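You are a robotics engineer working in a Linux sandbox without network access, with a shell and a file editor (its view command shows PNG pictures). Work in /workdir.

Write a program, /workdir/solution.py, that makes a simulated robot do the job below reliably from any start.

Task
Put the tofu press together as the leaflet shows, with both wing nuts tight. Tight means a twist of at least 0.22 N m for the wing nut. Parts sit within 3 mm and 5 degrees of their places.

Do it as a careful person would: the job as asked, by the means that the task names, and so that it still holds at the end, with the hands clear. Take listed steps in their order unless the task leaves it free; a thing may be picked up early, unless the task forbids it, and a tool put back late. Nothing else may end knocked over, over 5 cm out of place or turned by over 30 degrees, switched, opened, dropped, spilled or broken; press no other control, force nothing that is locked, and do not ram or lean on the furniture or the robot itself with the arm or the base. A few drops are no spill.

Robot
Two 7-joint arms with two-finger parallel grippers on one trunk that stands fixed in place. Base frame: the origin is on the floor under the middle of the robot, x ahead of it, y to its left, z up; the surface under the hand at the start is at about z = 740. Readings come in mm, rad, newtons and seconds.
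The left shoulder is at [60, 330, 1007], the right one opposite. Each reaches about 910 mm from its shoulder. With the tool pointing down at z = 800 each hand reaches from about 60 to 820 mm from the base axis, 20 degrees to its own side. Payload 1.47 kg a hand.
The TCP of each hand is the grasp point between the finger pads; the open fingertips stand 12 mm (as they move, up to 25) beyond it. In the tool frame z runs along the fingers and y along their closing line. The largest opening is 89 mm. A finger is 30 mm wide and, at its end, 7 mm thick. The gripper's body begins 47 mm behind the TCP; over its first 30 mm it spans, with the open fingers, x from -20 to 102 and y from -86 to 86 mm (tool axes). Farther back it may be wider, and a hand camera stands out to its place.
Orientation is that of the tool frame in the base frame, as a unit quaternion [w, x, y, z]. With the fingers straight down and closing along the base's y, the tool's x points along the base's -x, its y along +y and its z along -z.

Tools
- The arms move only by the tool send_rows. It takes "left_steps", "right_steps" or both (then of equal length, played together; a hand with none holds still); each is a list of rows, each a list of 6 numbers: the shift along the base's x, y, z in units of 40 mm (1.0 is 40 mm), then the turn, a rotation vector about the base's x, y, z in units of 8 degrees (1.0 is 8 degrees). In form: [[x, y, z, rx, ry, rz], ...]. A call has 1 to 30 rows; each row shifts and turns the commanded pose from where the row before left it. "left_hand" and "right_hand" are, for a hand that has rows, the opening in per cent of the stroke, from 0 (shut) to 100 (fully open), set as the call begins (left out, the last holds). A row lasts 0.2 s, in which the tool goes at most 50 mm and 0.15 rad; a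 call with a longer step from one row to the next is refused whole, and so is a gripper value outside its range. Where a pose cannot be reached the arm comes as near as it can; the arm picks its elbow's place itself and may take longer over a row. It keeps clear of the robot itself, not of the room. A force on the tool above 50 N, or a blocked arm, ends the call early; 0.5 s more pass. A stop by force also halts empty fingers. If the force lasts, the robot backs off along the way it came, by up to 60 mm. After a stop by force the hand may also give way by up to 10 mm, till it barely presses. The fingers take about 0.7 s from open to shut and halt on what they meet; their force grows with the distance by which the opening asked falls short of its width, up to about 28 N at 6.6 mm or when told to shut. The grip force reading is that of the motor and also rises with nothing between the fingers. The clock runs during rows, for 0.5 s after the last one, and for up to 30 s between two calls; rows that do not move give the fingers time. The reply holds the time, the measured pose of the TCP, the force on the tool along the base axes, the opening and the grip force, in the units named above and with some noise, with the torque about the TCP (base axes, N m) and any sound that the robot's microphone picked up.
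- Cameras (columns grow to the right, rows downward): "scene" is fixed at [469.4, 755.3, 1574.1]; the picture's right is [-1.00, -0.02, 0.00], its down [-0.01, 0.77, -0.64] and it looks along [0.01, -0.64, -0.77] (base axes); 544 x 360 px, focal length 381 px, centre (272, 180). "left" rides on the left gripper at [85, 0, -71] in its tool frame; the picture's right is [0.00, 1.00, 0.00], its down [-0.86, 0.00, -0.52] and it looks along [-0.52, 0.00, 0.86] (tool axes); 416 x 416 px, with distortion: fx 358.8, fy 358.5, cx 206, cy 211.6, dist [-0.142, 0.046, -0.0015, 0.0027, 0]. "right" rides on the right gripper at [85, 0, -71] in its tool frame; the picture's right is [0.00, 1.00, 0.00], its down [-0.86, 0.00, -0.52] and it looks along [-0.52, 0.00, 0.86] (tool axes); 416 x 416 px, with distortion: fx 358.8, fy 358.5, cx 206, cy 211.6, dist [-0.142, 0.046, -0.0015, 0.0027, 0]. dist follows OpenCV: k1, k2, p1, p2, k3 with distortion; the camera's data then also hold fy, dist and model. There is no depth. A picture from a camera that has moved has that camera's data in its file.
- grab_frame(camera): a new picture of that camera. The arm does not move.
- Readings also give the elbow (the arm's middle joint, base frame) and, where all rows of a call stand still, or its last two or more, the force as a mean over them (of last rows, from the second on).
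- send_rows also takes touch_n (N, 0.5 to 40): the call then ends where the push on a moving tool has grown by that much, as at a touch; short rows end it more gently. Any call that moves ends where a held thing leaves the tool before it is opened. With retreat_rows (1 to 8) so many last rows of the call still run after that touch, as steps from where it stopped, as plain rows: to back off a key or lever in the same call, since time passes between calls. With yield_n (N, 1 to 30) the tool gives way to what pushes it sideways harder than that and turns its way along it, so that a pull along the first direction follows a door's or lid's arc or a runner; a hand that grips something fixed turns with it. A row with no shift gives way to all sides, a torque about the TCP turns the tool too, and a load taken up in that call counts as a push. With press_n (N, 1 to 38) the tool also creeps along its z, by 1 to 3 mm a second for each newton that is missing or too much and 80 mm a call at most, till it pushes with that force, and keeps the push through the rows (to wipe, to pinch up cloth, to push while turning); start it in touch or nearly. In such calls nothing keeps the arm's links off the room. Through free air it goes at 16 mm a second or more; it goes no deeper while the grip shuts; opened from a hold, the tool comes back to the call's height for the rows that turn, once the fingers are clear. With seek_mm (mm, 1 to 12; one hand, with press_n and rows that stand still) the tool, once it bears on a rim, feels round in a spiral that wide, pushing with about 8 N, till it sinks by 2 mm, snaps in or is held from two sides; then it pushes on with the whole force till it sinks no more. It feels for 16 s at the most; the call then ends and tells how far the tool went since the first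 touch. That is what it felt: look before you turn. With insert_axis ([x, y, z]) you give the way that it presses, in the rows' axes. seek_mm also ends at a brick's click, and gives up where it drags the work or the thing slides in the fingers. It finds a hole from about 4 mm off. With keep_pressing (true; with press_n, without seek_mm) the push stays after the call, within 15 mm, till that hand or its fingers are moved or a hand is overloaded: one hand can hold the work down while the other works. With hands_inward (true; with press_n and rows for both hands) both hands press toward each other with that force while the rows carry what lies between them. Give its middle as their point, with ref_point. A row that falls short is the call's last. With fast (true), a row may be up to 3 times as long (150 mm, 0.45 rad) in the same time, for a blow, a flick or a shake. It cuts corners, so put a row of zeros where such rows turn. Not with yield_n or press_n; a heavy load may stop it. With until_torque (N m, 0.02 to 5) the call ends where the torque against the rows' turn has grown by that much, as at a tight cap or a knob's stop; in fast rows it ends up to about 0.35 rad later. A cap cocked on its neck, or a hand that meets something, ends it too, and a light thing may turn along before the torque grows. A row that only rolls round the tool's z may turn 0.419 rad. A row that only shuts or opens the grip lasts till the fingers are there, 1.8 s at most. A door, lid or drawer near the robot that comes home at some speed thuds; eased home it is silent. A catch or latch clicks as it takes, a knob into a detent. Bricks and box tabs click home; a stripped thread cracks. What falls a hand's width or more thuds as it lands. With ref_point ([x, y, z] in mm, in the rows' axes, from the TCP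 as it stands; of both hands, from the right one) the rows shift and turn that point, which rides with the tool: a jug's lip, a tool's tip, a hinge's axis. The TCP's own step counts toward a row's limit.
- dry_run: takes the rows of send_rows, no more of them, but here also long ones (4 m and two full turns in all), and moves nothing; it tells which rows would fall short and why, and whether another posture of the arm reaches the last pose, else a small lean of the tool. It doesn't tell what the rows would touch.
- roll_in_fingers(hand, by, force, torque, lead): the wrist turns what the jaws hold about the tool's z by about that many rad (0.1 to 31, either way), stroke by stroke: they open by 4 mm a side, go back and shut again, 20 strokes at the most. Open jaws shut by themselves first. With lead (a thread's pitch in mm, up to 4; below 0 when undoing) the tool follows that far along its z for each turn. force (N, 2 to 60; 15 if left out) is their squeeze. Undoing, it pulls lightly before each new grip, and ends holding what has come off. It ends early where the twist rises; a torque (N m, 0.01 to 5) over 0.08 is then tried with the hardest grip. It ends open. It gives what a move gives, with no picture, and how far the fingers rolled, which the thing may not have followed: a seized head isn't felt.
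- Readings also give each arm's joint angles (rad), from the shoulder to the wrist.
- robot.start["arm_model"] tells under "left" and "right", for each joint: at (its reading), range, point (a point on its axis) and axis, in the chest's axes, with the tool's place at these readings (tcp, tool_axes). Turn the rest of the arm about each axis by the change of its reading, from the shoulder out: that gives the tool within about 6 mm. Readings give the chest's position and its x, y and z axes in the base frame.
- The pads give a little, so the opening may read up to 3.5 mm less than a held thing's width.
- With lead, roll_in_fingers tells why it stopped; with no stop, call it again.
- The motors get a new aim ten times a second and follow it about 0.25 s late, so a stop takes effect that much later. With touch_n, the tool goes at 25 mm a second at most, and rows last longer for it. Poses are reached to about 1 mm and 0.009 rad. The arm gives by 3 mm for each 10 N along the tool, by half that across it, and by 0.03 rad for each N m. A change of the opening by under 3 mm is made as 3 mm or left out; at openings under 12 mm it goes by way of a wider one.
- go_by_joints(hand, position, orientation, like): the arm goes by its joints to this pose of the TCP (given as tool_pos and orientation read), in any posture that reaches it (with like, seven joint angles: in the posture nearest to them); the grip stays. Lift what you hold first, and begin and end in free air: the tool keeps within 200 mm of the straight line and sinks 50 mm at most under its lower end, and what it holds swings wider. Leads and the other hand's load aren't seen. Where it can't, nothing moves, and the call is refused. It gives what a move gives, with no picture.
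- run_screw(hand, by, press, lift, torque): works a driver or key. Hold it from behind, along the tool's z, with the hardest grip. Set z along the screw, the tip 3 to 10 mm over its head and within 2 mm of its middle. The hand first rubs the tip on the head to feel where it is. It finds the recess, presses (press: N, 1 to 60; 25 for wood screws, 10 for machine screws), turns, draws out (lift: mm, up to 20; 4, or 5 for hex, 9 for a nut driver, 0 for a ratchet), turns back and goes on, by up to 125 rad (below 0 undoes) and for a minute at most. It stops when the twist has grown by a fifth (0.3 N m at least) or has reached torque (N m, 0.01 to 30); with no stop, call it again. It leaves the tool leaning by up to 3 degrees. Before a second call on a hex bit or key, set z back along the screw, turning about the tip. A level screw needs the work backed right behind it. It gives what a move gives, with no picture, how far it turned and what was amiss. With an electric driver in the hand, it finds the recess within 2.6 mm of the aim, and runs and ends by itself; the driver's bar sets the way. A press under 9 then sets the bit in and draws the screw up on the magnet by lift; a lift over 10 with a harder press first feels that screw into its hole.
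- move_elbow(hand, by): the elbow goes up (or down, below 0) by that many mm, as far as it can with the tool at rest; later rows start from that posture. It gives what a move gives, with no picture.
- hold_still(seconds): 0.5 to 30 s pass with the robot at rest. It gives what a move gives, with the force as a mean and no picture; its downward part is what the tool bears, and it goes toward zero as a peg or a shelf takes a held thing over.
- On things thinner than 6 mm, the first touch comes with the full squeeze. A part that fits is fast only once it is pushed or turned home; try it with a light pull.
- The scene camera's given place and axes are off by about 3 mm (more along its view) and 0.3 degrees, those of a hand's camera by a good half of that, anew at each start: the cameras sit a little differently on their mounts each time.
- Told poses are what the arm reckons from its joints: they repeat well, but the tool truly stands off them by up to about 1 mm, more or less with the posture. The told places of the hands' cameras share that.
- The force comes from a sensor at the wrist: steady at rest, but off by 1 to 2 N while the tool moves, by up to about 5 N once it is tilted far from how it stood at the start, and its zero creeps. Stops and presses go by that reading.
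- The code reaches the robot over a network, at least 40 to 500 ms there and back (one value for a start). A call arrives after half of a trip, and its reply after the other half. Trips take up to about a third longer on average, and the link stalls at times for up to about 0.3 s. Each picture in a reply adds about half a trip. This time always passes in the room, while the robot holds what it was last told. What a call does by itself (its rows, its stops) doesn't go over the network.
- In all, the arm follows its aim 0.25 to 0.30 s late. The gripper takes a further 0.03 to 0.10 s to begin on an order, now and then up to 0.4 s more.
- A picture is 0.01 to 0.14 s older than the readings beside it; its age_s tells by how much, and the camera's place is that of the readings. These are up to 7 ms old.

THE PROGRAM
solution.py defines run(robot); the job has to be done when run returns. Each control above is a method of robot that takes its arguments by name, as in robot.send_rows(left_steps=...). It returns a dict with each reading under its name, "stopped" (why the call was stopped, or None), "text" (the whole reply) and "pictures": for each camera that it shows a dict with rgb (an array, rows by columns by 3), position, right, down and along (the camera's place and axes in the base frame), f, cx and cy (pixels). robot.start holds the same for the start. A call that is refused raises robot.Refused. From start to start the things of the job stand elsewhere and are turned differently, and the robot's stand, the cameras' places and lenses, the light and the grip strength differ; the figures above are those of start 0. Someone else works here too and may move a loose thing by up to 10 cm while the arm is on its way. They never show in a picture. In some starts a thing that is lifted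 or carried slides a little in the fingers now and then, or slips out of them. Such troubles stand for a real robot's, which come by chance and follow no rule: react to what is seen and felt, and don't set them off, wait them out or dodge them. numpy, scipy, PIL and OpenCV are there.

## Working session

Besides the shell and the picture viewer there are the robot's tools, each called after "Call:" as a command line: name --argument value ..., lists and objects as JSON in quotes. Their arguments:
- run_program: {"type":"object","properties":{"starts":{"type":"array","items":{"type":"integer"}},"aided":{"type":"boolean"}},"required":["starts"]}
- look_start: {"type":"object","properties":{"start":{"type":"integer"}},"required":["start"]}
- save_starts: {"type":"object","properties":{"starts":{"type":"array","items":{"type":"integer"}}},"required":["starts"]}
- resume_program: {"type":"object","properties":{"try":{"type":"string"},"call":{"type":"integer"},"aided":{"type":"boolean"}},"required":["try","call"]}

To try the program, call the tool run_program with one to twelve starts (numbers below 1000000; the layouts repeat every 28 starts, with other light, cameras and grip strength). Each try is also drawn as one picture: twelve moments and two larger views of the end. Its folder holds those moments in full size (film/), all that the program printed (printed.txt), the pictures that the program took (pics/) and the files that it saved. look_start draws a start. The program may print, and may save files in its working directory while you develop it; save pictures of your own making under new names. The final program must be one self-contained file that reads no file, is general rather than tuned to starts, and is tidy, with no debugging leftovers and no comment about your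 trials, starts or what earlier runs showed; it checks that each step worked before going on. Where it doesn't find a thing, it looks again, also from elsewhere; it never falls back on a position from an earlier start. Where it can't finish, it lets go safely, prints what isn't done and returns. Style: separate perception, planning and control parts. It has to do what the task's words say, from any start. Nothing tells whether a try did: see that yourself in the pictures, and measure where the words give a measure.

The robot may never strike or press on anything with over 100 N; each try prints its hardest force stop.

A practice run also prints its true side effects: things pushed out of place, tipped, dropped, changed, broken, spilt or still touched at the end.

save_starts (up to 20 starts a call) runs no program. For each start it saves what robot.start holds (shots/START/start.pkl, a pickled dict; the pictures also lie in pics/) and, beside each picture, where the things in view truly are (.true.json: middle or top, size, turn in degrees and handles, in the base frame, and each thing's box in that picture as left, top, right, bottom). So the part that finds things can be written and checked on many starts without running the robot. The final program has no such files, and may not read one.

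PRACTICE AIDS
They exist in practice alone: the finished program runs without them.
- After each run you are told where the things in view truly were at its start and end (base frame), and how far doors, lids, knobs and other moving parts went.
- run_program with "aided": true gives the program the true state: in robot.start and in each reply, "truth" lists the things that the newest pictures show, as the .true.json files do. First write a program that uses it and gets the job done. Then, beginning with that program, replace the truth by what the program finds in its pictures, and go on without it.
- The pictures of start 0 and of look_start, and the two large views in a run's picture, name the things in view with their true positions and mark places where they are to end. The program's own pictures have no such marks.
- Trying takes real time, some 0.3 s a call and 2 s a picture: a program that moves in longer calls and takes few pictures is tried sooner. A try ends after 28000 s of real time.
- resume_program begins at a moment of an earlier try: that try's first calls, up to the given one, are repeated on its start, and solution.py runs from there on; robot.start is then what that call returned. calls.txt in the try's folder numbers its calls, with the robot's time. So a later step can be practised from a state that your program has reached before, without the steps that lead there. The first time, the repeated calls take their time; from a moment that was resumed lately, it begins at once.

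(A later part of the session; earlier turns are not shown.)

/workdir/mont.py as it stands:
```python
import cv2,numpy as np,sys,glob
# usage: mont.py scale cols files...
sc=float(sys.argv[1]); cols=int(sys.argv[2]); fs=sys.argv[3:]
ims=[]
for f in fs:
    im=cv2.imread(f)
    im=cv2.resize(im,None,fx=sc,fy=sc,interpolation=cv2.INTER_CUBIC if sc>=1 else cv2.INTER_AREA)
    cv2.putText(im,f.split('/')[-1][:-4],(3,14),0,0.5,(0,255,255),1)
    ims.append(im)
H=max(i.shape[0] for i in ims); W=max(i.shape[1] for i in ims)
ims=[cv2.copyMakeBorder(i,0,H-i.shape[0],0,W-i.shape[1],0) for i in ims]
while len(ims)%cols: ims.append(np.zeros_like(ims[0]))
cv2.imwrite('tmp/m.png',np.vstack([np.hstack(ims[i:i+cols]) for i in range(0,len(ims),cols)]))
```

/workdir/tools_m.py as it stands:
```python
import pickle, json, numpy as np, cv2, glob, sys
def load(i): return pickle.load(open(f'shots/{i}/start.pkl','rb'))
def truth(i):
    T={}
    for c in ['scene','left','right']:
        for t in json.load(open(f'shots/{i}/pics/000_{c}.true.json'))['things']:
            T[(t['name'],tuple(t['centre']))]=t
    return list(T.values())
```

View /workdir/tmp/m.png

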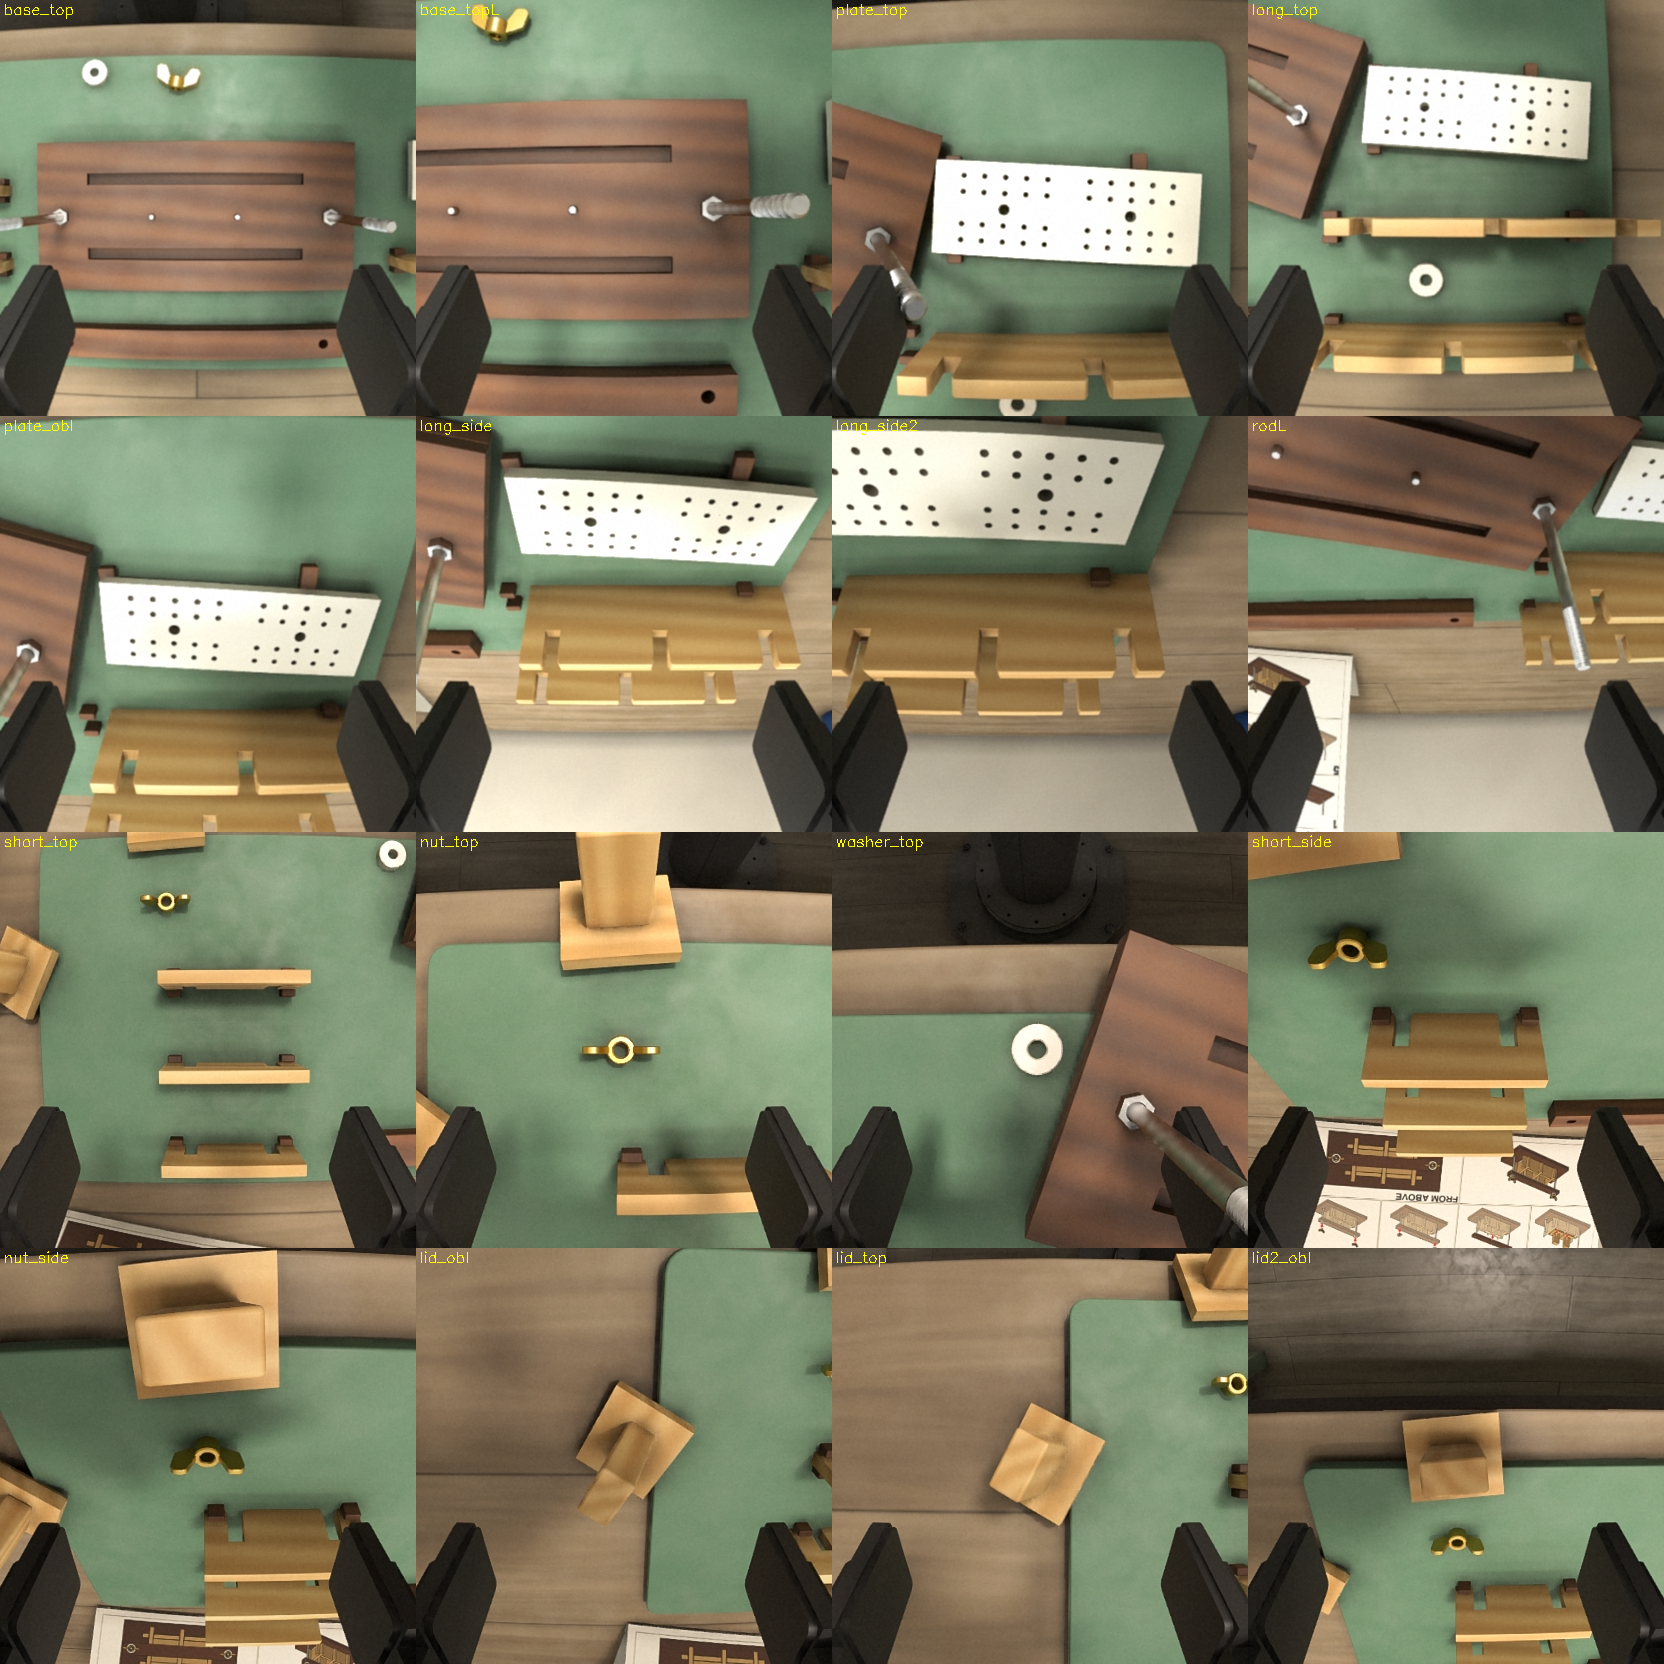

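```bash
cd /workdir; cat > camlib.py <<'E'
import numpy as np, cv2, pickle
class Cam:
    def __init__(s,p):
        s.rgb=p['rgb']; s.p=np.array(p['position'],float)
        R=np.array([p['right'],p['down'],p['along']],float).T
        u,_,v=np.linalg.svd(R); s.R=u@v
        s.K=np.array([[p['f'],0,p['cx']],[0,p.get('fy',p['f']),p['cy']],[0,0,1.]]); s.d=np.array(p.get('dist',[0]*5),float)
    def proj(s,P):
        P=np.asarray(P,float); c=(P.reshape(-1,3)-s.p)@s.R
        x=c[:,0]/c[:,2]; y=c[:,1]/c[:,2]; r=x*x+y*y; k1,k2,p1,p2,k3=s.d
        g=1+k1*r+k2*r*r+k3*r**3
        u=x*g+2*p1*x*y+p2*(r+2*x*x); v=y*g+p1*(r+2*y*y)+2*p2*x*y
        return np.stack([s.K[0,0]*u+s.K[0,2],s.K[1,1]*v+s.K[1,2]],-1).reshape(P.shape[:-1]+(2,))
    def plane(s,o,a,b,ra,rb,k):
        A,Bq=np.meshgrid(np.arange(ra[0],ra[1],1/k),np.arange(rb[0],rb[1],1/k))
        P=np.array(o)+A[...,None]*np.array(a)+Bq[...,None]*np.array(b)
        uv=s.proj(P).astype(np.float32)
        im=cv2.remap(s.rgb,uv[...,0],uv[...,1],cv2.INTER_CUBIC)[:,:,::-1].copy()
        return im
def grid(im,ra,rb,k,st=10):
    for a in range(int(np.ceil(ra[0]/st))*st,int(ra[1]),st):
        x=int(round((a-ra[0])*k)); im[::4,x]=(255,255,0); cv2.putText(im,str(a),(x+1,10),0,0.35,(0,255,255),1)
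    for b in range(int(np.ceil(rb[0]/st))*st,int(rb[1]),st):
        y=int(round((b-rb[0])*k)); im[y,::4]=(255,255,0); cv2.putText(im,str(b),(0,y-1),0,0.35,(0,255,255),1)
    return im
def L(f): return Cam(pickle.load(open(f,'rb')))
def stack(ims):
    W=max(i.shape[1] for i in ims)
    return np.vstack([cv2.copyMakeBorder(i,0,4,0,W-i.shape[1],0) for i in ims])
def hstack(ims):
    H=max(i.shape[0] for i in ims)
    return np.hstack([cv2.copyMakeBorder(i,0,H-i.shape[0],0,4,0) for i in ims])
E
python3 -c "
from camlib import *
R='runs/005_start0/'
def g(n,o,a,b,ra,rb,k): return grid(L(R+n+'.pkl').plane(o,a,b,ra,rb,k),ra,rb,k)
X,Y,Z=np.eye(3)
cv2.imwrite('tmp/m.png',stack([g('base_topL',[550,100,772],Y,X,(-20,160),(-80,145),5)[150:],g('long_side',[589,420,754],Y,-Z,(-110,110),(-80,10),5),g('short_side',[520,-144,754],Y,-Z,(-70,70),(-60,10),5)]))
"
```

```text
(no output)
```

View /workdir/tmp/m.png

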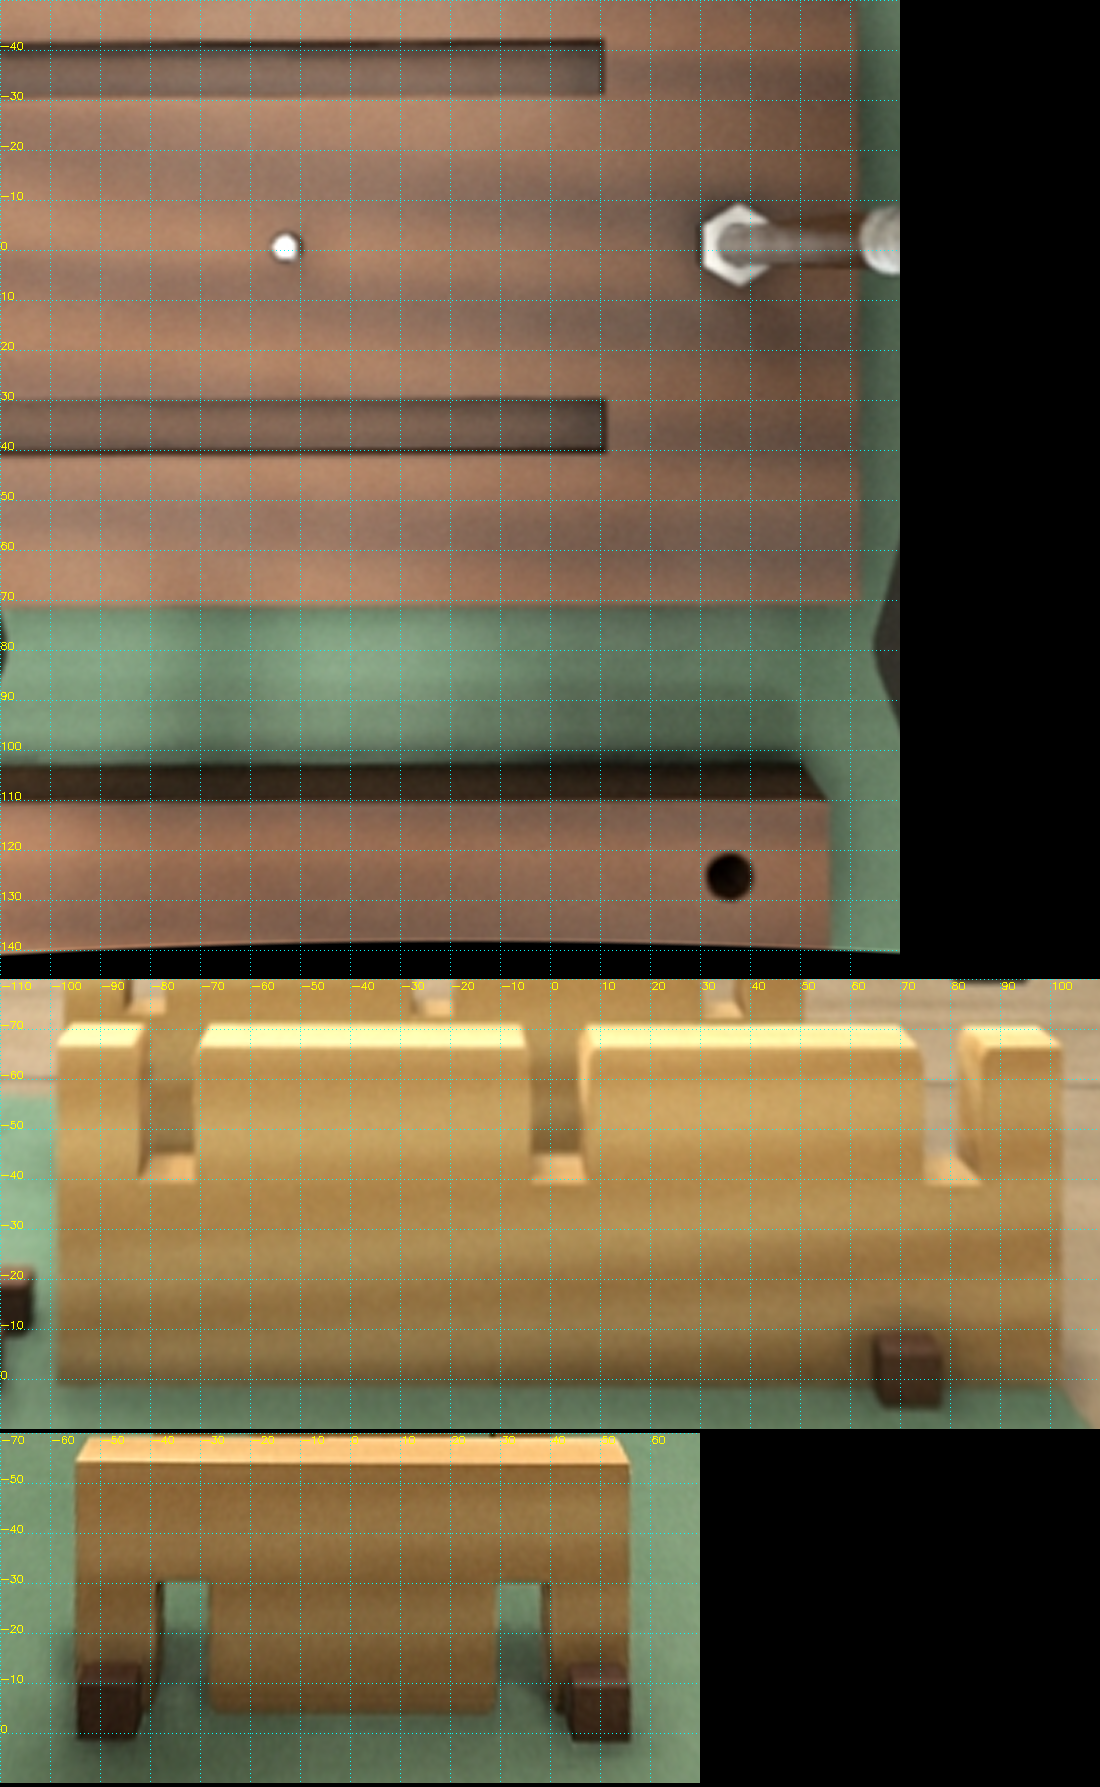

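```bash
cd /workdir
python3 -c "
import importlib
for m in ['torch','numba','mujoco','sklearn','matplotlib','jax','skimage']:
    try: importlib.import_module(m); print(m,'yes')
    except Exception as e: print(m,'no')
import cv2,scipy,numpy; print(cv2.__version__,scipy.__version__,numpy.__version__)
"; which gcc g++ cc
cat > kin.py <<'E'
import numpy as np
from scipy.spatial.transform import Rotation as Rot
def rotm(axis,a):
    K=np.array([[0,-axis[2],axis[1]],[axis[2],0,-axis[0]],[-axis[1],axis[0],0]])
    return np.eye(3)+np.sin(a)[:,None,None]*K+(1-np.cos(a))[:,None,None]*(K@K)
class Arm:
    def __init__(s,st,h):
        m=st['arm_model'][h]; s.q0=np.array(m['at']); s.rng=np.array(m['range'])
        c=np.array(st['chest position']); A=np.array(st['chest axes']).T
        s.pt=np.array(m['point'])@A.T+c; s.ax=np.array(m['axis'])@A.T; s.ax/=np.linalg.norm(s.ax,axis=1)[:,None]
        s.tcp=A@np.array(m['tcp'])+c; s.R=A@np.array(m['tool_axes']).T
    def fk(s,q):
        q=np.atleast_2d(q); n=len(q); R=np.tile(np.eye(3),(n,1,1)); t=np.zeros((n,3)); P=[];A=[]
        for i in range(7):
            P.append(R@s.pt[i]+t); A.append(R@s.ax[i])
            R=R@rotm(s.ax[i],q[:,i]-s.q0[i]); t=P[-1]-R@s.pt[i]
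        return R@s.tcp+t,R@s.R,np.stack(P,1),np.stack(A,1)
E
python3 -c "
from tools_m import *
from kin import *
np.set_printoptions(precision=2,suppress=True,linewidth=150)
for h in ['left','right']:
    a=Arm(load(0),h)
    p,R,P,A=a.fk(np.zeros(7)); print(p,R,P,A,sep='\n')
for i in range(28):
    s=load(i); print(i,np.array(s['left_joint angles']),np.array(s['right_joint angles']),np.array(s['left_tool_pos']),np.array(s['right_tool_pos']), s['arm_model']['left']['point'][0],s['chest position'])
"
```

```text
torch no
numba no
mujoco yes
sklearn no
matplotlib no
jax no
skimage no
4.12.0 1.16.1 2.3.5
[[ -41.02  329.9  1889.26]]
[[[-1. -0.  0.]
  [ 0. -1.  0.]
  [ 0.  0.  1.]]]
[[[  60.07  329.89 1007.  ]
  [  60.07  329.89 1007.  ]
  [  60.07  329.88 1299.99]
  [ 112.55  329.9  1300.  ]
  [  35.06  329.93 1642.5 ]
  [  35.06  329.93 1642.5 ]
  [ -41.02  329.9  1739.46]]]
[[[ 0.  0. -1.]
  [ 0.  1.  0.]
  [-0.  0. -1.]
  [ 0.  1.  0.]
  [-0.  0. -1.]
  [ 0.  1. -0.]
  [-0. -0. -1.]]]
[[ -41.04 -329.97 1889.29]]
[[[-1. -0.  0.]
  [ 0. -1.  0.]
  [ 0.  0.  1.]]]
[[[  59.93 -330.11 1007.  ]
  [  59.93 -330.11 1007.  ]
  [  59.91 -330.11 1300.01]
  [ 112.44 -330.08 1299.96]
  [  34.97 -330.03 1642.42]
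  [  34.97 -330.03 1642.42]
  [ -41.07 -330.   1739.49]]]
[[[ 0.  0.  1.]
  [ 0.  1.  0.]
  [ 0.  0.  1.]
  [ 0.  1.  0.]
  [ 0. -0.  1.]
  [ 0.  1. -0.]
  [ 0.  0.  1.]]]
0 [ 0.62 -0.44 -0.27  2.07 -0.11  1.5  -2.75] [ 1.45 -0.41 -0.89  2.16 -0.33  1.26 -2.45] [ 399.6  234.4 1098.5] [ 432.1 -166.9 1009. ] [60.0, 330.0, 0.0] [0.0, -0.1, 1007.0]
1 [-0.99 -0.58  0.8   2.19  0.41  1.4   2.79] [ 0.8  -0.28 -0.14  2.05 -0.04  1.37 -2.47] [ 429.8  316.8 1036.7] [ 380.   -94.8 1063.6] [60.0, 330.0, 0.0] [0.2, -0.0, 1006.9]
2 [ 0.7  -0.23 -0.24  2.03 -0.06  1.33 -2.66] [ 1.43 -0.51 -0.82  2.03 -0.36  1.48 -2.43] [ 435.4  157.4 1052.2] [ 422.7 -189.6 1074.6] [60.0, 330.0, 0.0] [-0.1, -0.1, 1006.9]
3 [ 0.42  0.1   0.24  1.61 -0.02  1.44 -2.48] [-1.12 -0.24  0.73  1.99  0.17  1.34  2.7 ] [ 461.8   23.7 1080.5] [ 468.8 -455.3 1050.7] [60.0, 330.0, 0.0] [-0.1, -0.0, 1007.0]
4 [ 0.88 -0.29 -0.21  2.03 -0.06  1.4  -2.45] [-1.04 -0.6   0.71  2.17  0.38  1.46  2.67] [ 379.3   97.6 1071.8] [ 414.3 -364.5 1056.7] [60.0, 330.0, 0.0] [-0.1, -0.2, 1007.0]
5 [ 1.19 -0.5  -0.69  2.15 -0.31  1.4  -2.52] [ 0.9  -0.31 -0.23  1.97 -0.07  1.48 -2.46] [ 412.1  210.1 1050.4] [ 376.3 -107.9 1100.6] [60.0, 330.0, 0.0] [0.1, -0.1, 1007.0]
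6 [ 1.06 -0.36 -0.37  2.   -0.13  1.49 -2.42] [ 1.42 -0.5  -0.88  2.21 -0.39  1.29 -2.42] [ 373.4  119.  1099.7] [ 422.5 -189.1 1006.8] [60.0, 330.0, 0.0] [-0.1, 0.0, 1007.1]
7 [ 0.55  0.2   0.2   1.54 -0.04  1.41 -2.39] [-1.08 -0.52  0.66  2.25  0.32  1.32  2.58] [ 462.3  -23.6 1056.8] [ 408.7 -426.6 1022.5] [60.0, 330.0, 0.0] [-0.1, -0.1, 1007.0]
8 [ 0.69 -0.23 -0.24  2.15 -0.06  1.22 -2.67] [ 1.36 -0.64 -0.76  2.09 -0.43  1.54 -2.43] [ 434.   161.6 1009.8] [ 403.1 -227.2 1079.1] [60.0, 330.0, 0.0] [-0.1, 0.2, 1007.0]
9 [ 1.06 -0.41 -0.39  2.02 -0.15  1.51 -2.42] [ 0.82 -0.16 -0.3   1.94 -0.05  1.35 -2.62] [ 368.2  134.3 1104.4] [ 444.6 -127.8 1058.5] [60.0, 330.0, 0.0] [0.0, 0.1, 1007.1]
10 [ 1.37 -0.58 -0.78  2.06 -0.39  1.51 -2.44] [ 0.79 -0.27 -0.13  1.99 -0.03  1.42 -2.47] [ 411.6  212.1 1079.1] [ 380.9  -91.  1081.5] [60.0, 330.0, 0.0] [0.1, 0.0, 1007.0]
11 [ 0.86 -0.26 -0.18  1.98 -0.05  1.42 -2.45] [ 1.26 -0.8  -0.7   2.2  -0.48  1.61 -2.43] [ 382.    86.9 1081. ] [ 374.9 -271.4 1074.4] [60.0, 330.0, 0.0] [-0.1, -0.1, 1007.0]
12 [ 0.64 -0.42 -0.27  2.11 -0.11  1.43 -2.74] [ 1.46 -0.3  -0.9   2.12 -0.25  1.22 -2.48] [ 404.7  223.6 1078.7] [ 440.1 -143.1 1002.9] [60.0, 330.0, 0.0] [-0.0, -0.1, 1006.9]
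13 [ 0.5  -0.07  0.04  1.93  0.    1.28 -2.6 ] [ 1.37 -0.61 -0.83  2.22 -0.44  1.39 -2.41] [ 453.8   91.4 1032.3] [ 409.7 -215.3 1027.2] [60.0, 330.0, 0.0] [0.1, -0.1, 1006.9]
14 [ 0.79 -0.2  -0.3   1.96 -0.06  1.38 -2.64] [ 1.28 -0.77 -0.71  2.17 -0.47  1.6  -2.43] [ 439.3  145.3 1066.7] [ 381.3 -262.4 1076. ] [60.0, 330.0, 0.0] [-0.1, 0.0, 1007.1]
15 [ 0.71 -0.2  -0.23  2.   -0.04  1.34 -2.65] [ 1.6  -0.6  -1.17  2.   -0.56  1.42 -2.54] [ 439.6  145.9 1055.7] [ 487.4 -273.4 1028.3] [60.0, 330.0, 0.0] [-0.1, 0.1, 1006.8]
16 [ 0.69 -0.28 -0.25  2.05 -0.07  1.36 -2.68] [ 1.46 -0.29 -0.9   2.12 -0.24  1.21 -2.48] [ 429.3  174.  1061.1] [ 440.6 -142.  1000.5] [60.0, 330.0, 0.0] [0.1, 0.1, 1007.1]
17 [ 0.67 -0.32 -0.25  2.05 -0.08  1.4  -2.7 ] [ 1.96 -0.72 -1.51  1.67 -0.71  1.53 -2.64] [ 422.9  189.  1073.6] [ 573.6 -326.8 1029.6] [60.0, 330.0, 0.0] [0.1, 0.1, 1007.0]
18 [ 0.55  0.17  0.17  1.54 -0.03  1.44 -2.42] [-1.18 -0.4   0.76  1.97  0.27  1.48  2.65] [ 462.3  -10.6 1071.5] [ 446.7 -424.9 1086.7] [60.0, 330.0, 0.0] [-0.0, 0.2, 1007.0]
19 [ 0.62 -0.48 -0.29  2.23 -0.13  1.38 -2.75] [ 1.04 -0.41 -0.37  2.06 -0.15  1.47 -2.43] [ 394.   242.8 1052.9] [ 367.9 -134.9 1089.7] [60.0, 330.0, 0.0] [-0.0, 0.2, 1007.1]
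20 [ 1.06 -0.34 -0.37  2.04 -0.12  1.43 -2.42] [ 1.28 -0.76 -0.74  2.23 -0.48  1.52 -2.42] [ 375.9  109.6 1079.4] [ 386.  -255.5 1053.1] [60.0, 330.0, 0.0] [-0.1, 0.1, 1007.1]
21 [ 0.48 -0.04  0.07  1.98  0.    1.2  -2.59] [ 0.98 -0.72 -0.53  2.14 -0.35  1.65 -2.6 ] [ 454.5   86.7 1005.1] [ 359.8 -290.4 1107.9] [60.0, 330.0, 0.0] [0.3, -0.2, 1006.9]
22 [ 0.51  0.01  0.08  1.83  0.    1.3  -2.55] [-1.05 -0.67  0.79  2.26  0.46  1.4   2.68] [ 458.9   59.7 1036.5] [ 413.4 -338.3 1025.1] [60.0, 330.0, 0.0] [0.1, -0.1, 1007.1]
23 [ 1.49 -0.58 -0.86  2.07 -0.43  1.49 -2.38] [ 0.99 -0.34 -0.32  2.08 -0.11  1.38 -2.43] [ 418.5  198.8 1065.9] [ 376.3 -109.1 1064.5] [60.0, 330.0, 0.0] [-0.0, -0.1, 1007.0]
24 [ 1.06 -0.4  -0.38  2.01 -0.15  1.5  -2.42] [ 1.45 -0.34 -0.88  2.07 -0.27  1.3  -2.46] [ 369.8  129.9 1102.1] [ 437.3 -151.1 1028.8] [60.0, 330.0, 0.0] [0.0, -0.3, 1007.0]
25 [ 0.58 -0.14  0.13  1.96  0.02  1.32 -2.44] [ 1.3  -0.74 -0.69  2.07 -0.45  1.67 -2.44] [ 389.1   42.5 1048.2] [ 382.  -261.8 1108.6] [60.0, 330.0, 0.0] [-0.0, 0.2, 1007.1]
26 [ 0.51 -0.02  0.07  1.85  0.    1.31 -2.57] [ 1.25 -0.83 -0.69  2.2  -0.49  1.64 -2.43] [ 457.2   71.  1039.2] [ 368.8 -279.8 1079.1] [60.0, 330.0, 0.0] [0.0, 0.1, 1007.1]
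27 [ 0.48 -0.11  0.03  1.94  0.    1.32 -2.63] [ 1.31 -0.71 -0.77  2.22 -0.47  1.48 -2.42] [ 449.1  112.1 1047.3] [ 394.7 -241.4 1046.9] [60.0, 330.0, 0.0] [0.1, 0.1, 1006.9]which: no gcc in (/usr/local/sbin:/usr/local/bin:/usr/sbin:/usr/bin:/sbin:/bin)
which: no g++ in (/usr/local/sbin:/usr/local/bin:/usr/sbin:/usr/bin:/sbin:/bin)
which: no cc in (/usr/local/sbin:/usr/local/bin:/usr/sbin:/usr/bin:/sbin:/bin)
```

```bash
cd /workdir; mkdir -p src; cat > src/a_geom.py <<'E'
import itertools

import cv2
import numpy as np
from scipy import ndimage, optimize
from scipy.spatial.transform import Rotation

# ======================================================================================
# Geometry.  Poses are 4x4 matrices; lengths are mm; angles are degrees unless named rad.
# ======================================================================================
X, Y, Z = np.eye(3)
DOWN = np.diag([-1.0, 1.0, -1.0])


def unit(v):
    v = np.asarray(v, float)
    return v / np.maximum(np.linalg.norm(v, axis=-1, keepdims=True), 1e-12)


def expm(rotvec):
    return Rotation.from_rotvec(rotvec).as_matrix()


def logm(R):
    return Rotation.from_matrix(R).as_rotvec()


def turn(axis, degrees):
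    return expm(unit(axis) * np.radians(degrees))


def swing(a, b):
    """The shortest rotation that takes direction a to direction b."""
    a, b = unit(a), unit(b)
    axis = np.cross(a, b)
    if np.linalg.norm(axis) < 1e-9:
        axis = np.cross(a, X if abs(a[0]) < 0.9 else Y)
    return expm(unit(axis) * np.arccos(np.clip(a @ b, -1, 1)))


def angle(a, b):
    return np.degrees(np.arccos(np.clip(unit(a) @ unit(b), -1, 1)))


def pose(p=(0, 0, 0), R=None):
    T = np.eye(4)
    T[:3, 3] = p
    if R is not None:
        T[:3, :3] = R
    return T


def inv(T):
    return pose(-T[:3, :3].T @ T[:3, 3], T[:3, :3].T)


def apply(T, points):
    return np.asarray(points, float) @ T[:3, :3].T + T[:3, 3]


def shifted(T, by):
    return pose(T[:3, 3] + by, T[:3, :3])


def nudged(T, step):
    """T moved by step[:3] and turned about its own origin by the rotation vector step[3:]."""
    return pose(T[:3, 3] + step[:3], expm(step[3:]) @ T[:3, :3])


def offset(A, B):
    """The step that takes pose A to pose B."""
    return np.r_[B[:3, 3] - A[:3, 3], logm(B[:3, :3] @ A[:3, :3].T)]


def gap(A, B):
    """Distance and angle between two poses."""
    step = offset(A, B)
    return np.linalg.norm(step[:3]), np.degrees(np.linalg.norm(step[3:]))


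def heading(T):
    return np.degrees(np.arctan2(T[1, 0], T[0, 0]))


def orthonormal(M):
    u, _, vt = np.linalg.svd(M)
    return u @ vt


E
cat > src/k_kin.py <<'E'
class Kinematics:
    """Forward and inverse kinematics of one arm, for many postures at once."""

    def __init__(self, start, side):
        model = start["arm_model"][side]
        chest = pose(start["chest position"], orthonormal(np.array(start["chest axes"]).T))
        self.zero = np.array(model["at"], float)
        self.limits = np.array(model["range"], float)
        self.points = apply(chest, model["point"])
        self.axes = unit(np.array(model["axis"]) @ chest[:3, :3].T)
        self.tool = chest @ pose(model["tcp"], orthonormal(np.array(model["tool_axes"]).T))
        self.skews = np.array([np.cross(np.eye(3), a) for a in self.axes])
        self.shoulder = self.points[0]

    def forward(self, q):
        """Tool poses, and a point on and the direction of every joint axis."""
        R, t = np.tile(np.eye(3), (len(q), 1, 1)), np.zeros((len(q), 3))
        points, axes = np.empty((2, len(q), 7, 3))
        for i, K in enumerate(self.skews):
            points[:, i], axes[:, i] = R @ self.points[i] + t, R @ self.axes[i]
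            a = (q[:, i] - self.zero[i])[:, None, None]
            R = R @ (np.eye(3) + np.sin(a) * K + (1 - np.cos(a)) * (K @ K))
            t = points[:, i] - R @ self.points[i]
        T = np.tile(np.eye(4), (len(q), 1, 1))
        T[:, :3, :3], T[:, :3, 3] = R, t
        return T @ self.tool, points, axes

    def track(self, q, goals, rounds):
        """Joint angles near q that reach the goals with the elbow up, and what is missing (mm)."""
        q = np.array(q, float)
        for _ in range(rounds):
            T, points, axes = self.forward(q)
            spin = logm(goals[:, :3, :3] @ T[:, :3, :3].transpose(0, 2, 1))
            error = np.hstack([goals[:, :3, 3] - T[:, :3, 3], 200 * spin])
            J = np.concatenate([np.cross(axes, T[:, None, :3, 3] - points), 200 * axes], 2)
            ease = np.zeros_like(q)
            ease[:, 2] = -0.1 * np.sin(q[:, 2])
            rest = error - np.einsum("nij,ni->nj", J, ease)
            step = ease + (J @ np.linalg.solve(J.transpose(0, 2, 1) @ J + 100 * np.eye(6), rest[..., None]))[..., 0]
            q += step / np.maximum(1, np.abs(step).max(1, keepdims=True) / 0.5)
            q[:, :6] = np.clip(q[:, :6], self.limits[:6, 0] + 0.1, self.limits[:6, 1] - 0.1)
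        return q, np.linalg.norm(error, axis=1)

    def solve(self, goals):
        """Natural postures for the goals, and how much reach each has to spare (mm; below 0: none)."""
        goals = np.array(goals)
        out = goals[:, :3, 3] - 247 * goals[:, :3, 2] - self.shoulder
        seed = np.tile([0, 0.1, 0, 1.6, 0, 1.4, 0], (len(goals), 1))
        seed[:, 0] = np.arctan2(out[:, 1], out[:, 0]) * np.sign(self.axes[0, 2])
        T, _, axes = self.forward(seed)
        roll = np.arctan2(np.einsum("ni,ni->n", goals[:, :3, 0], T[:, :3, 1]),
                          np.einsum("ni,ni->n", goals[:, :3, 0], T[:, :3, 0]))
        seed[:, 6] = roll * np.sign(np.einsum("ni,ni->n", axes[:, 6], T[:, :3, 2]))
        q, missing = self.track(seed, goals, 22)
        q[:, 6] = (q[:, 6] + np.pi) % (2 * np.pi) - np.pi
        spare = 649 - np.linalg.norm(self.forward(q)[1][:, 4] - self.shoulder, axis=1)
        return q, np.where(missing < 1.5, spare, -missing)

    def path(self, q, start, goal, stride=40.0, spin=0.14, roll_rate=0.3):
        """Poses from start to goal along a straight line, rolling the way the last joint allows."""
        tip = logm(swing(start[:3, 2], goal[:3, 2]))
        rest = (expm(tip) @ start[:3, :3]).T @ goal[:3, :3]
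        roll = np.arctan2(rest[1, 0], rest[0, 0])
        shift = goal[:3, 3] - start[:3, 3]

        def at(s, r):
            return pose(start[:3, 3] + s * shift, expm(s * tip) @ start[:3, :3] @ expm(s * r * Z))

        if np.linalg.norm(shift) > 30 or abs(roll) + np.linalg.norm(tip) > 0.3:
            rolls = [roll, roll - 2 * np.pi * (np.sign(roll) or 1)]
            qs = np.array([q, q])
            for s in np.linspace(0, 1, 13)[1:]:
                qs, _ = self.track(qs, np.array([at(s, r) for r in rolls]), 2)
            roll = rolls[int(abs(qs[0, 6]) > abs(qs[1, 6]) + 0.25)]
        only_rolls = np.linalg.norm(tip) < 0.03 and np.linalg.norm(shift) < 2
        turning = np.hypot(np.linalg.norm(tip), roll) / (roll_rate if only_rolls else spin)
        n = int(np.ceil(max(1, np.linalg.norm(shift) / stride, turning)))
        return [at((i + 1) / n, roll) for i in range(n)]


E
cat > ex2.py <<'E'
import pickle
CAM_P=np.array([85.,0,-71]); CAM_ALONG=np.array([-0.5186,0,0.855])
def qR(q): return Rotation.from_quat([q[1],q[2],q[3],q[0]]).as_matrix()
def ori(yaw,pitch=0,roll=0): return turn(Z,yaw)@turn(X,roll)@turn(Y,pitch)@DOWN
class Ex:
    def __init__(s,robot):
        s.r=robot; s.last=robot.start; s.k={h:Kinematics(robot.start,h) for h in ('left','right')} if 'arm_model' in robot.start else None
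    def T(s,h): return pose(s.last[h+'_tool_pos'],qR(s.last[h+'_orientation']))
    def move(s,h,G,stride=40,say=True,settle=True,**kw):
        T=s.T(h); P=[T]+s.k[h].path(np.array(s.last[h+'_joint angles']),T,G,stride)
        rows=[]
        for a,b in zip(P,P[1:]):
            o=offset(a,b); rows.append(list(o[:3]/40)+list(np.degrees(o[3:])/8))
        if settle: rows+=[[0]*6]*2
        for i in range(0,len(rows),30):
            s.last=s.r.send_rows(**{h+'_steps':rows[i:i+30]},**kw)
            if s.last['stopped']: break
        o=offset(G,s.T(h))
        if say: print(h,np.round(G[:3,3]),'err',np.round(o[:3],1),np.round(np.degrees(o[3:]),1),s.last['stopped'],'q',np.round(s.last[h+'_joint angles'],1),'F',s.last[h+'_ft_force'])
        return s.last
    def view(s,t,d,R):
        return pose(np.array(t,float)-d*(R@CAM_ALONG)-R@CAM_P,R)
    def snap(s,h,name):
        r=s.r.grab_frame(camera=h); p=r['pictures'][h]
        pickle.dump(dict(p,hand=h,tools={k:s.T(k) for k in('left','right')},widths={k:s.last[k+'_gripper_width'] for k in('left','right')},truth=r.get('truth')),open(name+'.pkl','wb'))
        cv2.imwrite(name+'.png',p['rgb'][:,:,::-1])
        return r
    def grip(s,h,w,n=4):
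        s.last=s.r.send_rows(**{h+'_steps':[[0]*6]*n,h+'_hand':w/0.89}); return s.last
E
cat > plan1.py <<'E'
B=np.array([450.,150,0])
SHOTS=[('left','b0',[0,0,772],330,(0,0)),('left','b1',[0,0,772],330,(90,0)),('left','b2',[0,0,772],330,(180,0)),('left','b3',[0,0,772],330,(-90,0)),
('left','b4',[0,70,772],270,(0,25)),('left','b5',[0,-70,772],270,(0,25)),('left','b6',[0,125,850],190,(0,-25)),('left','b7',[0,125,870],170,(-70,-15)),
('left','bar0',[125,110,772],270,(0,0)),('left','bar1',[125,-110,772],270,(40,0)),
('left','p0',[-45,295,769],220,(0,25)),('left','p1',[-45,295,769],240,(90,0)),
('left','l0',[45,295,800],260,(0,-25)),('left','l1',[85,295,800],270,(0,20)),('left','l2',[85,295,800],270,(-90,0)),
('right','s0',[-25,-245,785],230,(0,-20)),('right','s1',[50,-245,785],260,(0,25)),('right','s2',[50,-245,785],260,(90,0)),
('right','n0',[-95,-300,765],170,(0,20)),('right','n1',[-95,-300,765],190,(0,-25)),('right','n2',[-95,-300,765],200,(90,-20)),
('right','m0',[-11,-334,762],190,(75,20)),('right','m1',[-11,-334,762],200,(75,-10)),
('right','d0',[128,-392,791],230,(50,0)),('right','d1',[128,-392,791],230,(-40,0)),('right','d2',[128,-392,791],230,(50,25)),('right','d3',[-117,-399,791],230,(30,-25))]
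def run(robot):
    x=Ex(robot)
    x.move('right',pose([380,-330,1080],DOWN))
    cur='left'
    for h,name,t,d,o in SHOTS:
        if h!=cur: x.move('left',pose([400,420,1080],ori(60))); cur=h
        G=x.view(B+t,d,ori(*o))
        T=x.T(h)
        if T[2,3]<960: x.move(h,pose([*T[:2,3],960],T[:3,:3]),say=False,settle=False)
        x.move(h,pose([*G[:2,3],max(960,G[2,3])],G[:3,:3]),say=False,settle=False)
        x.move(h,G); x.snap(h,name)
    x.move('right',shifted(x.T('right'),[0,0,120]))
    x.move('left',pose([430,150,1050],ori(0)))
    x.move('right',x.view([430,150,1130],400,ori(90,-58)))
    x.snap('right','g0')
    x.move('left',pose([430,150,1050],ori(-90+180)))
    x.move('left',pose([430,150,1050],ori(-90)))
    x.move('right',x.view([430,150,1100],330,ori(90,-58)))
    x.snap('right','g1'); x.grip('left',10); x.snap('right','g2'); x.snap('left','g3')
    x.grip('left',40); x.snap('right','g4'); x.snap('left','g5')
    print(x.last['text'])
E
cat src/a_geom.py src/k_kin.py ex2.py plan1.py > solution.py
python3 -c "
from tools_m import *
exec(open('solution.py').read())
np.set_printoptions(precision=1,suppress=True,linewidth=150)
class R: start=load(1)
x=Ex(R)
for h,name,t,d,o in SHOTS:
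    G=x.view(B+t,d,ori(*o)); q,sp=x.k[h].solve([G]); print(name,G[:3,3],G[:3,3]-B,q[0],sp)
for d,z in((400,1130),(330,1100)):
  G=x.view([430,150,z],d,ori(90,-58)); print(G[:3,3],x.k['right'].solve([G]))
"
```

```text
b0 [363.9 150.  983.2] [-86.1   0.  983.2] [ 0.5 -0.4 -0.   2.4  0.   1.2 -2.6] [293.5]
b1 [450.   63.9 983.2] [ -0.  -86.1 983.2] [ 0.6 -0.  -0.   2.   0.   1.1 -1. ] [194.7]
b2 [536.1 150.  983.2] [ 86.1  -0.  983.2] [0.4 0.1 0.  1.9 0.  1.2 0.4] [162.2]
b3 [450.  236.1 983.2] [ -0.   86.1 983.2] [ 0.2 -0.2 -0.   2.2  0.   1.1  1.8] [255.]
b4 [467.7 220.  940.1] [ 17.7  70.  940.1] [ 0.2  0.2  0.   1.8  0.1  1.5 -3. ] [157.3]
b5 [467.7  80.  940.1] [ 17.7 -70.  940.1] [ 0.5  0.4  0.   1.6  0.2  1.6 -2.7] [116.]
b6 [399.1 275.  927.2] [-50.9 125.  927.2] [ 0.2 -0.7  0.   2.9 -0.2  0.5 -2.8] [443.2]
b7 [442.4 296.  941. ] [ -7.6 146.  941. ] [-0.  -0.3 -0.   2.5  0.3  0.9  1.7] [316.2]
bar0 [520.  260.  931.9] [ 70.  110.  931.9] [ 0.2  0.  -0.   2.1  0.   1.  -3. ] [223.8]
bar1 [532.9   4.6 931.9] [  82.9 -145.4  931.9] [ 0.6  0.4 -0.   1.7  0.   1.1 -1.8] [122.6]
p0 [428.1 445.  887.4] [-21.9 295.  887.4] [-0.2  0.2 -0.   2.1 -0.1  1.3  2.9] [210.7]
p1 [405.  405.5 903.2] [-45.  255.5 903.2] [-0.2 -0.3 -0.   2.6  0.   0.9 -1.8] [337.4]
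l0 [385.9 445.  916.1] [-64.1 295.  916.1] [-0.4 -0.6 -0.   2.9  0.3  0.5  2.5] [439.4]
l1 [538. 445. 969.] [ 88. 295. 969.] [-0.2  0.4 -0.   1.5 -0.1  1.6  3. ] [101.]
l2 [535.  500.  959.8] [ 85.  350.  959.8] [-0.3  0.1  0.   1.9  0.   1.1  1.2] [176.5]
s0 [349.8 -95.  891.3] [-100.2 -245.   891.3] [ 0.7 -0.4  0.   2.7 -0.4  0.6 -2. ] [386.5]
s1 [518.8 -95.  943.2] [  68.8 -245.   943.2] [ 0.4  0.5  0.   1.4  0.2  1.6 -2.8] [76.5]
s2 [ 500.  -144.8  936.3] [  50.  -294.8  936.3] [ 0.4  0.1  0.   2.1 -0.   1.   2. ] [210.8]
n0 [ 377.5 -150.   835.9] [ -72.5 -300.   835.9] [ 0.4  0.1  0.   2.3  0.2  1.1 -2.8] [270.8]
n1 [ 304.1 -150.   842.2] [-145.9 -300.   842.2] [ 0.6 -0.5  0.1  3.  -0.7  0.4 -1.8] [479.2]
n2 [ 355.  -201.8  852.6] [ -95.  -351.8  852.6] [ 0.3 -0.4 -0.   2.8  0.5  0.7  1.4] [407.8]
m0 [ 443.8 -166.1  852.6] [  -6.2 -316.1  852.6] [ 0.5  0.2 -0.   2.2 -0.3  1.1  2.5] [235.5]
m1 [ 429.7 -218.6  857.2] [ -20.3 -368.6  857.2] [ 0.2 -0.2 -0.   2.6  0.3  0.6  1.9] [344.9]
d0 [ 556.  -268.3  916.6] [ 106.  -418.3  916.6] [ 0.1  0.1  0.   2.  -0.   1.   2.4] [197.4]
d1 [ 551.7 -220.   916.6] [ 101.7 -370.   916.6] [ 0.2  0.2  0.   2.  -0.   1.  -2.2] [193.6]
d2 [ 592.2 -225.1  919.4] [ 142.2 -375.1  919.4] [ 0.3  0.6 -0.   1.3 -0.2  1.6  2.6] [69.3]
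d3 [ 260.1 -291.1  890.4] [-189.9 -441.1  890.4] [-0.1 -1.9  0.1  3.1  0.4  1.4  2.5] [-127.1]
[ 430.  -144.7 1169.8] (array([[-0.1, -0.4,  0. ,  2.1,  1. ,  1.5,  1.4]]), array([223.7]))
[ 430.   -74.7 1138.8] (array([[ 0.2, -0.4,  0. ,  2.2,  1.1,  1.3,  1.4]]), array([244.1]))
```

```bash
cd /workdir; sed -i "s/('right','d3',\[-117,-399,791\],230,(30,-25))/('right','d3',[128,-392,791],230,(50,-25))/" plan1.py; cat src/a_geom.py src/k_kin.py ex2.py plan1.py > solution.py
```

```text
(no output)
```

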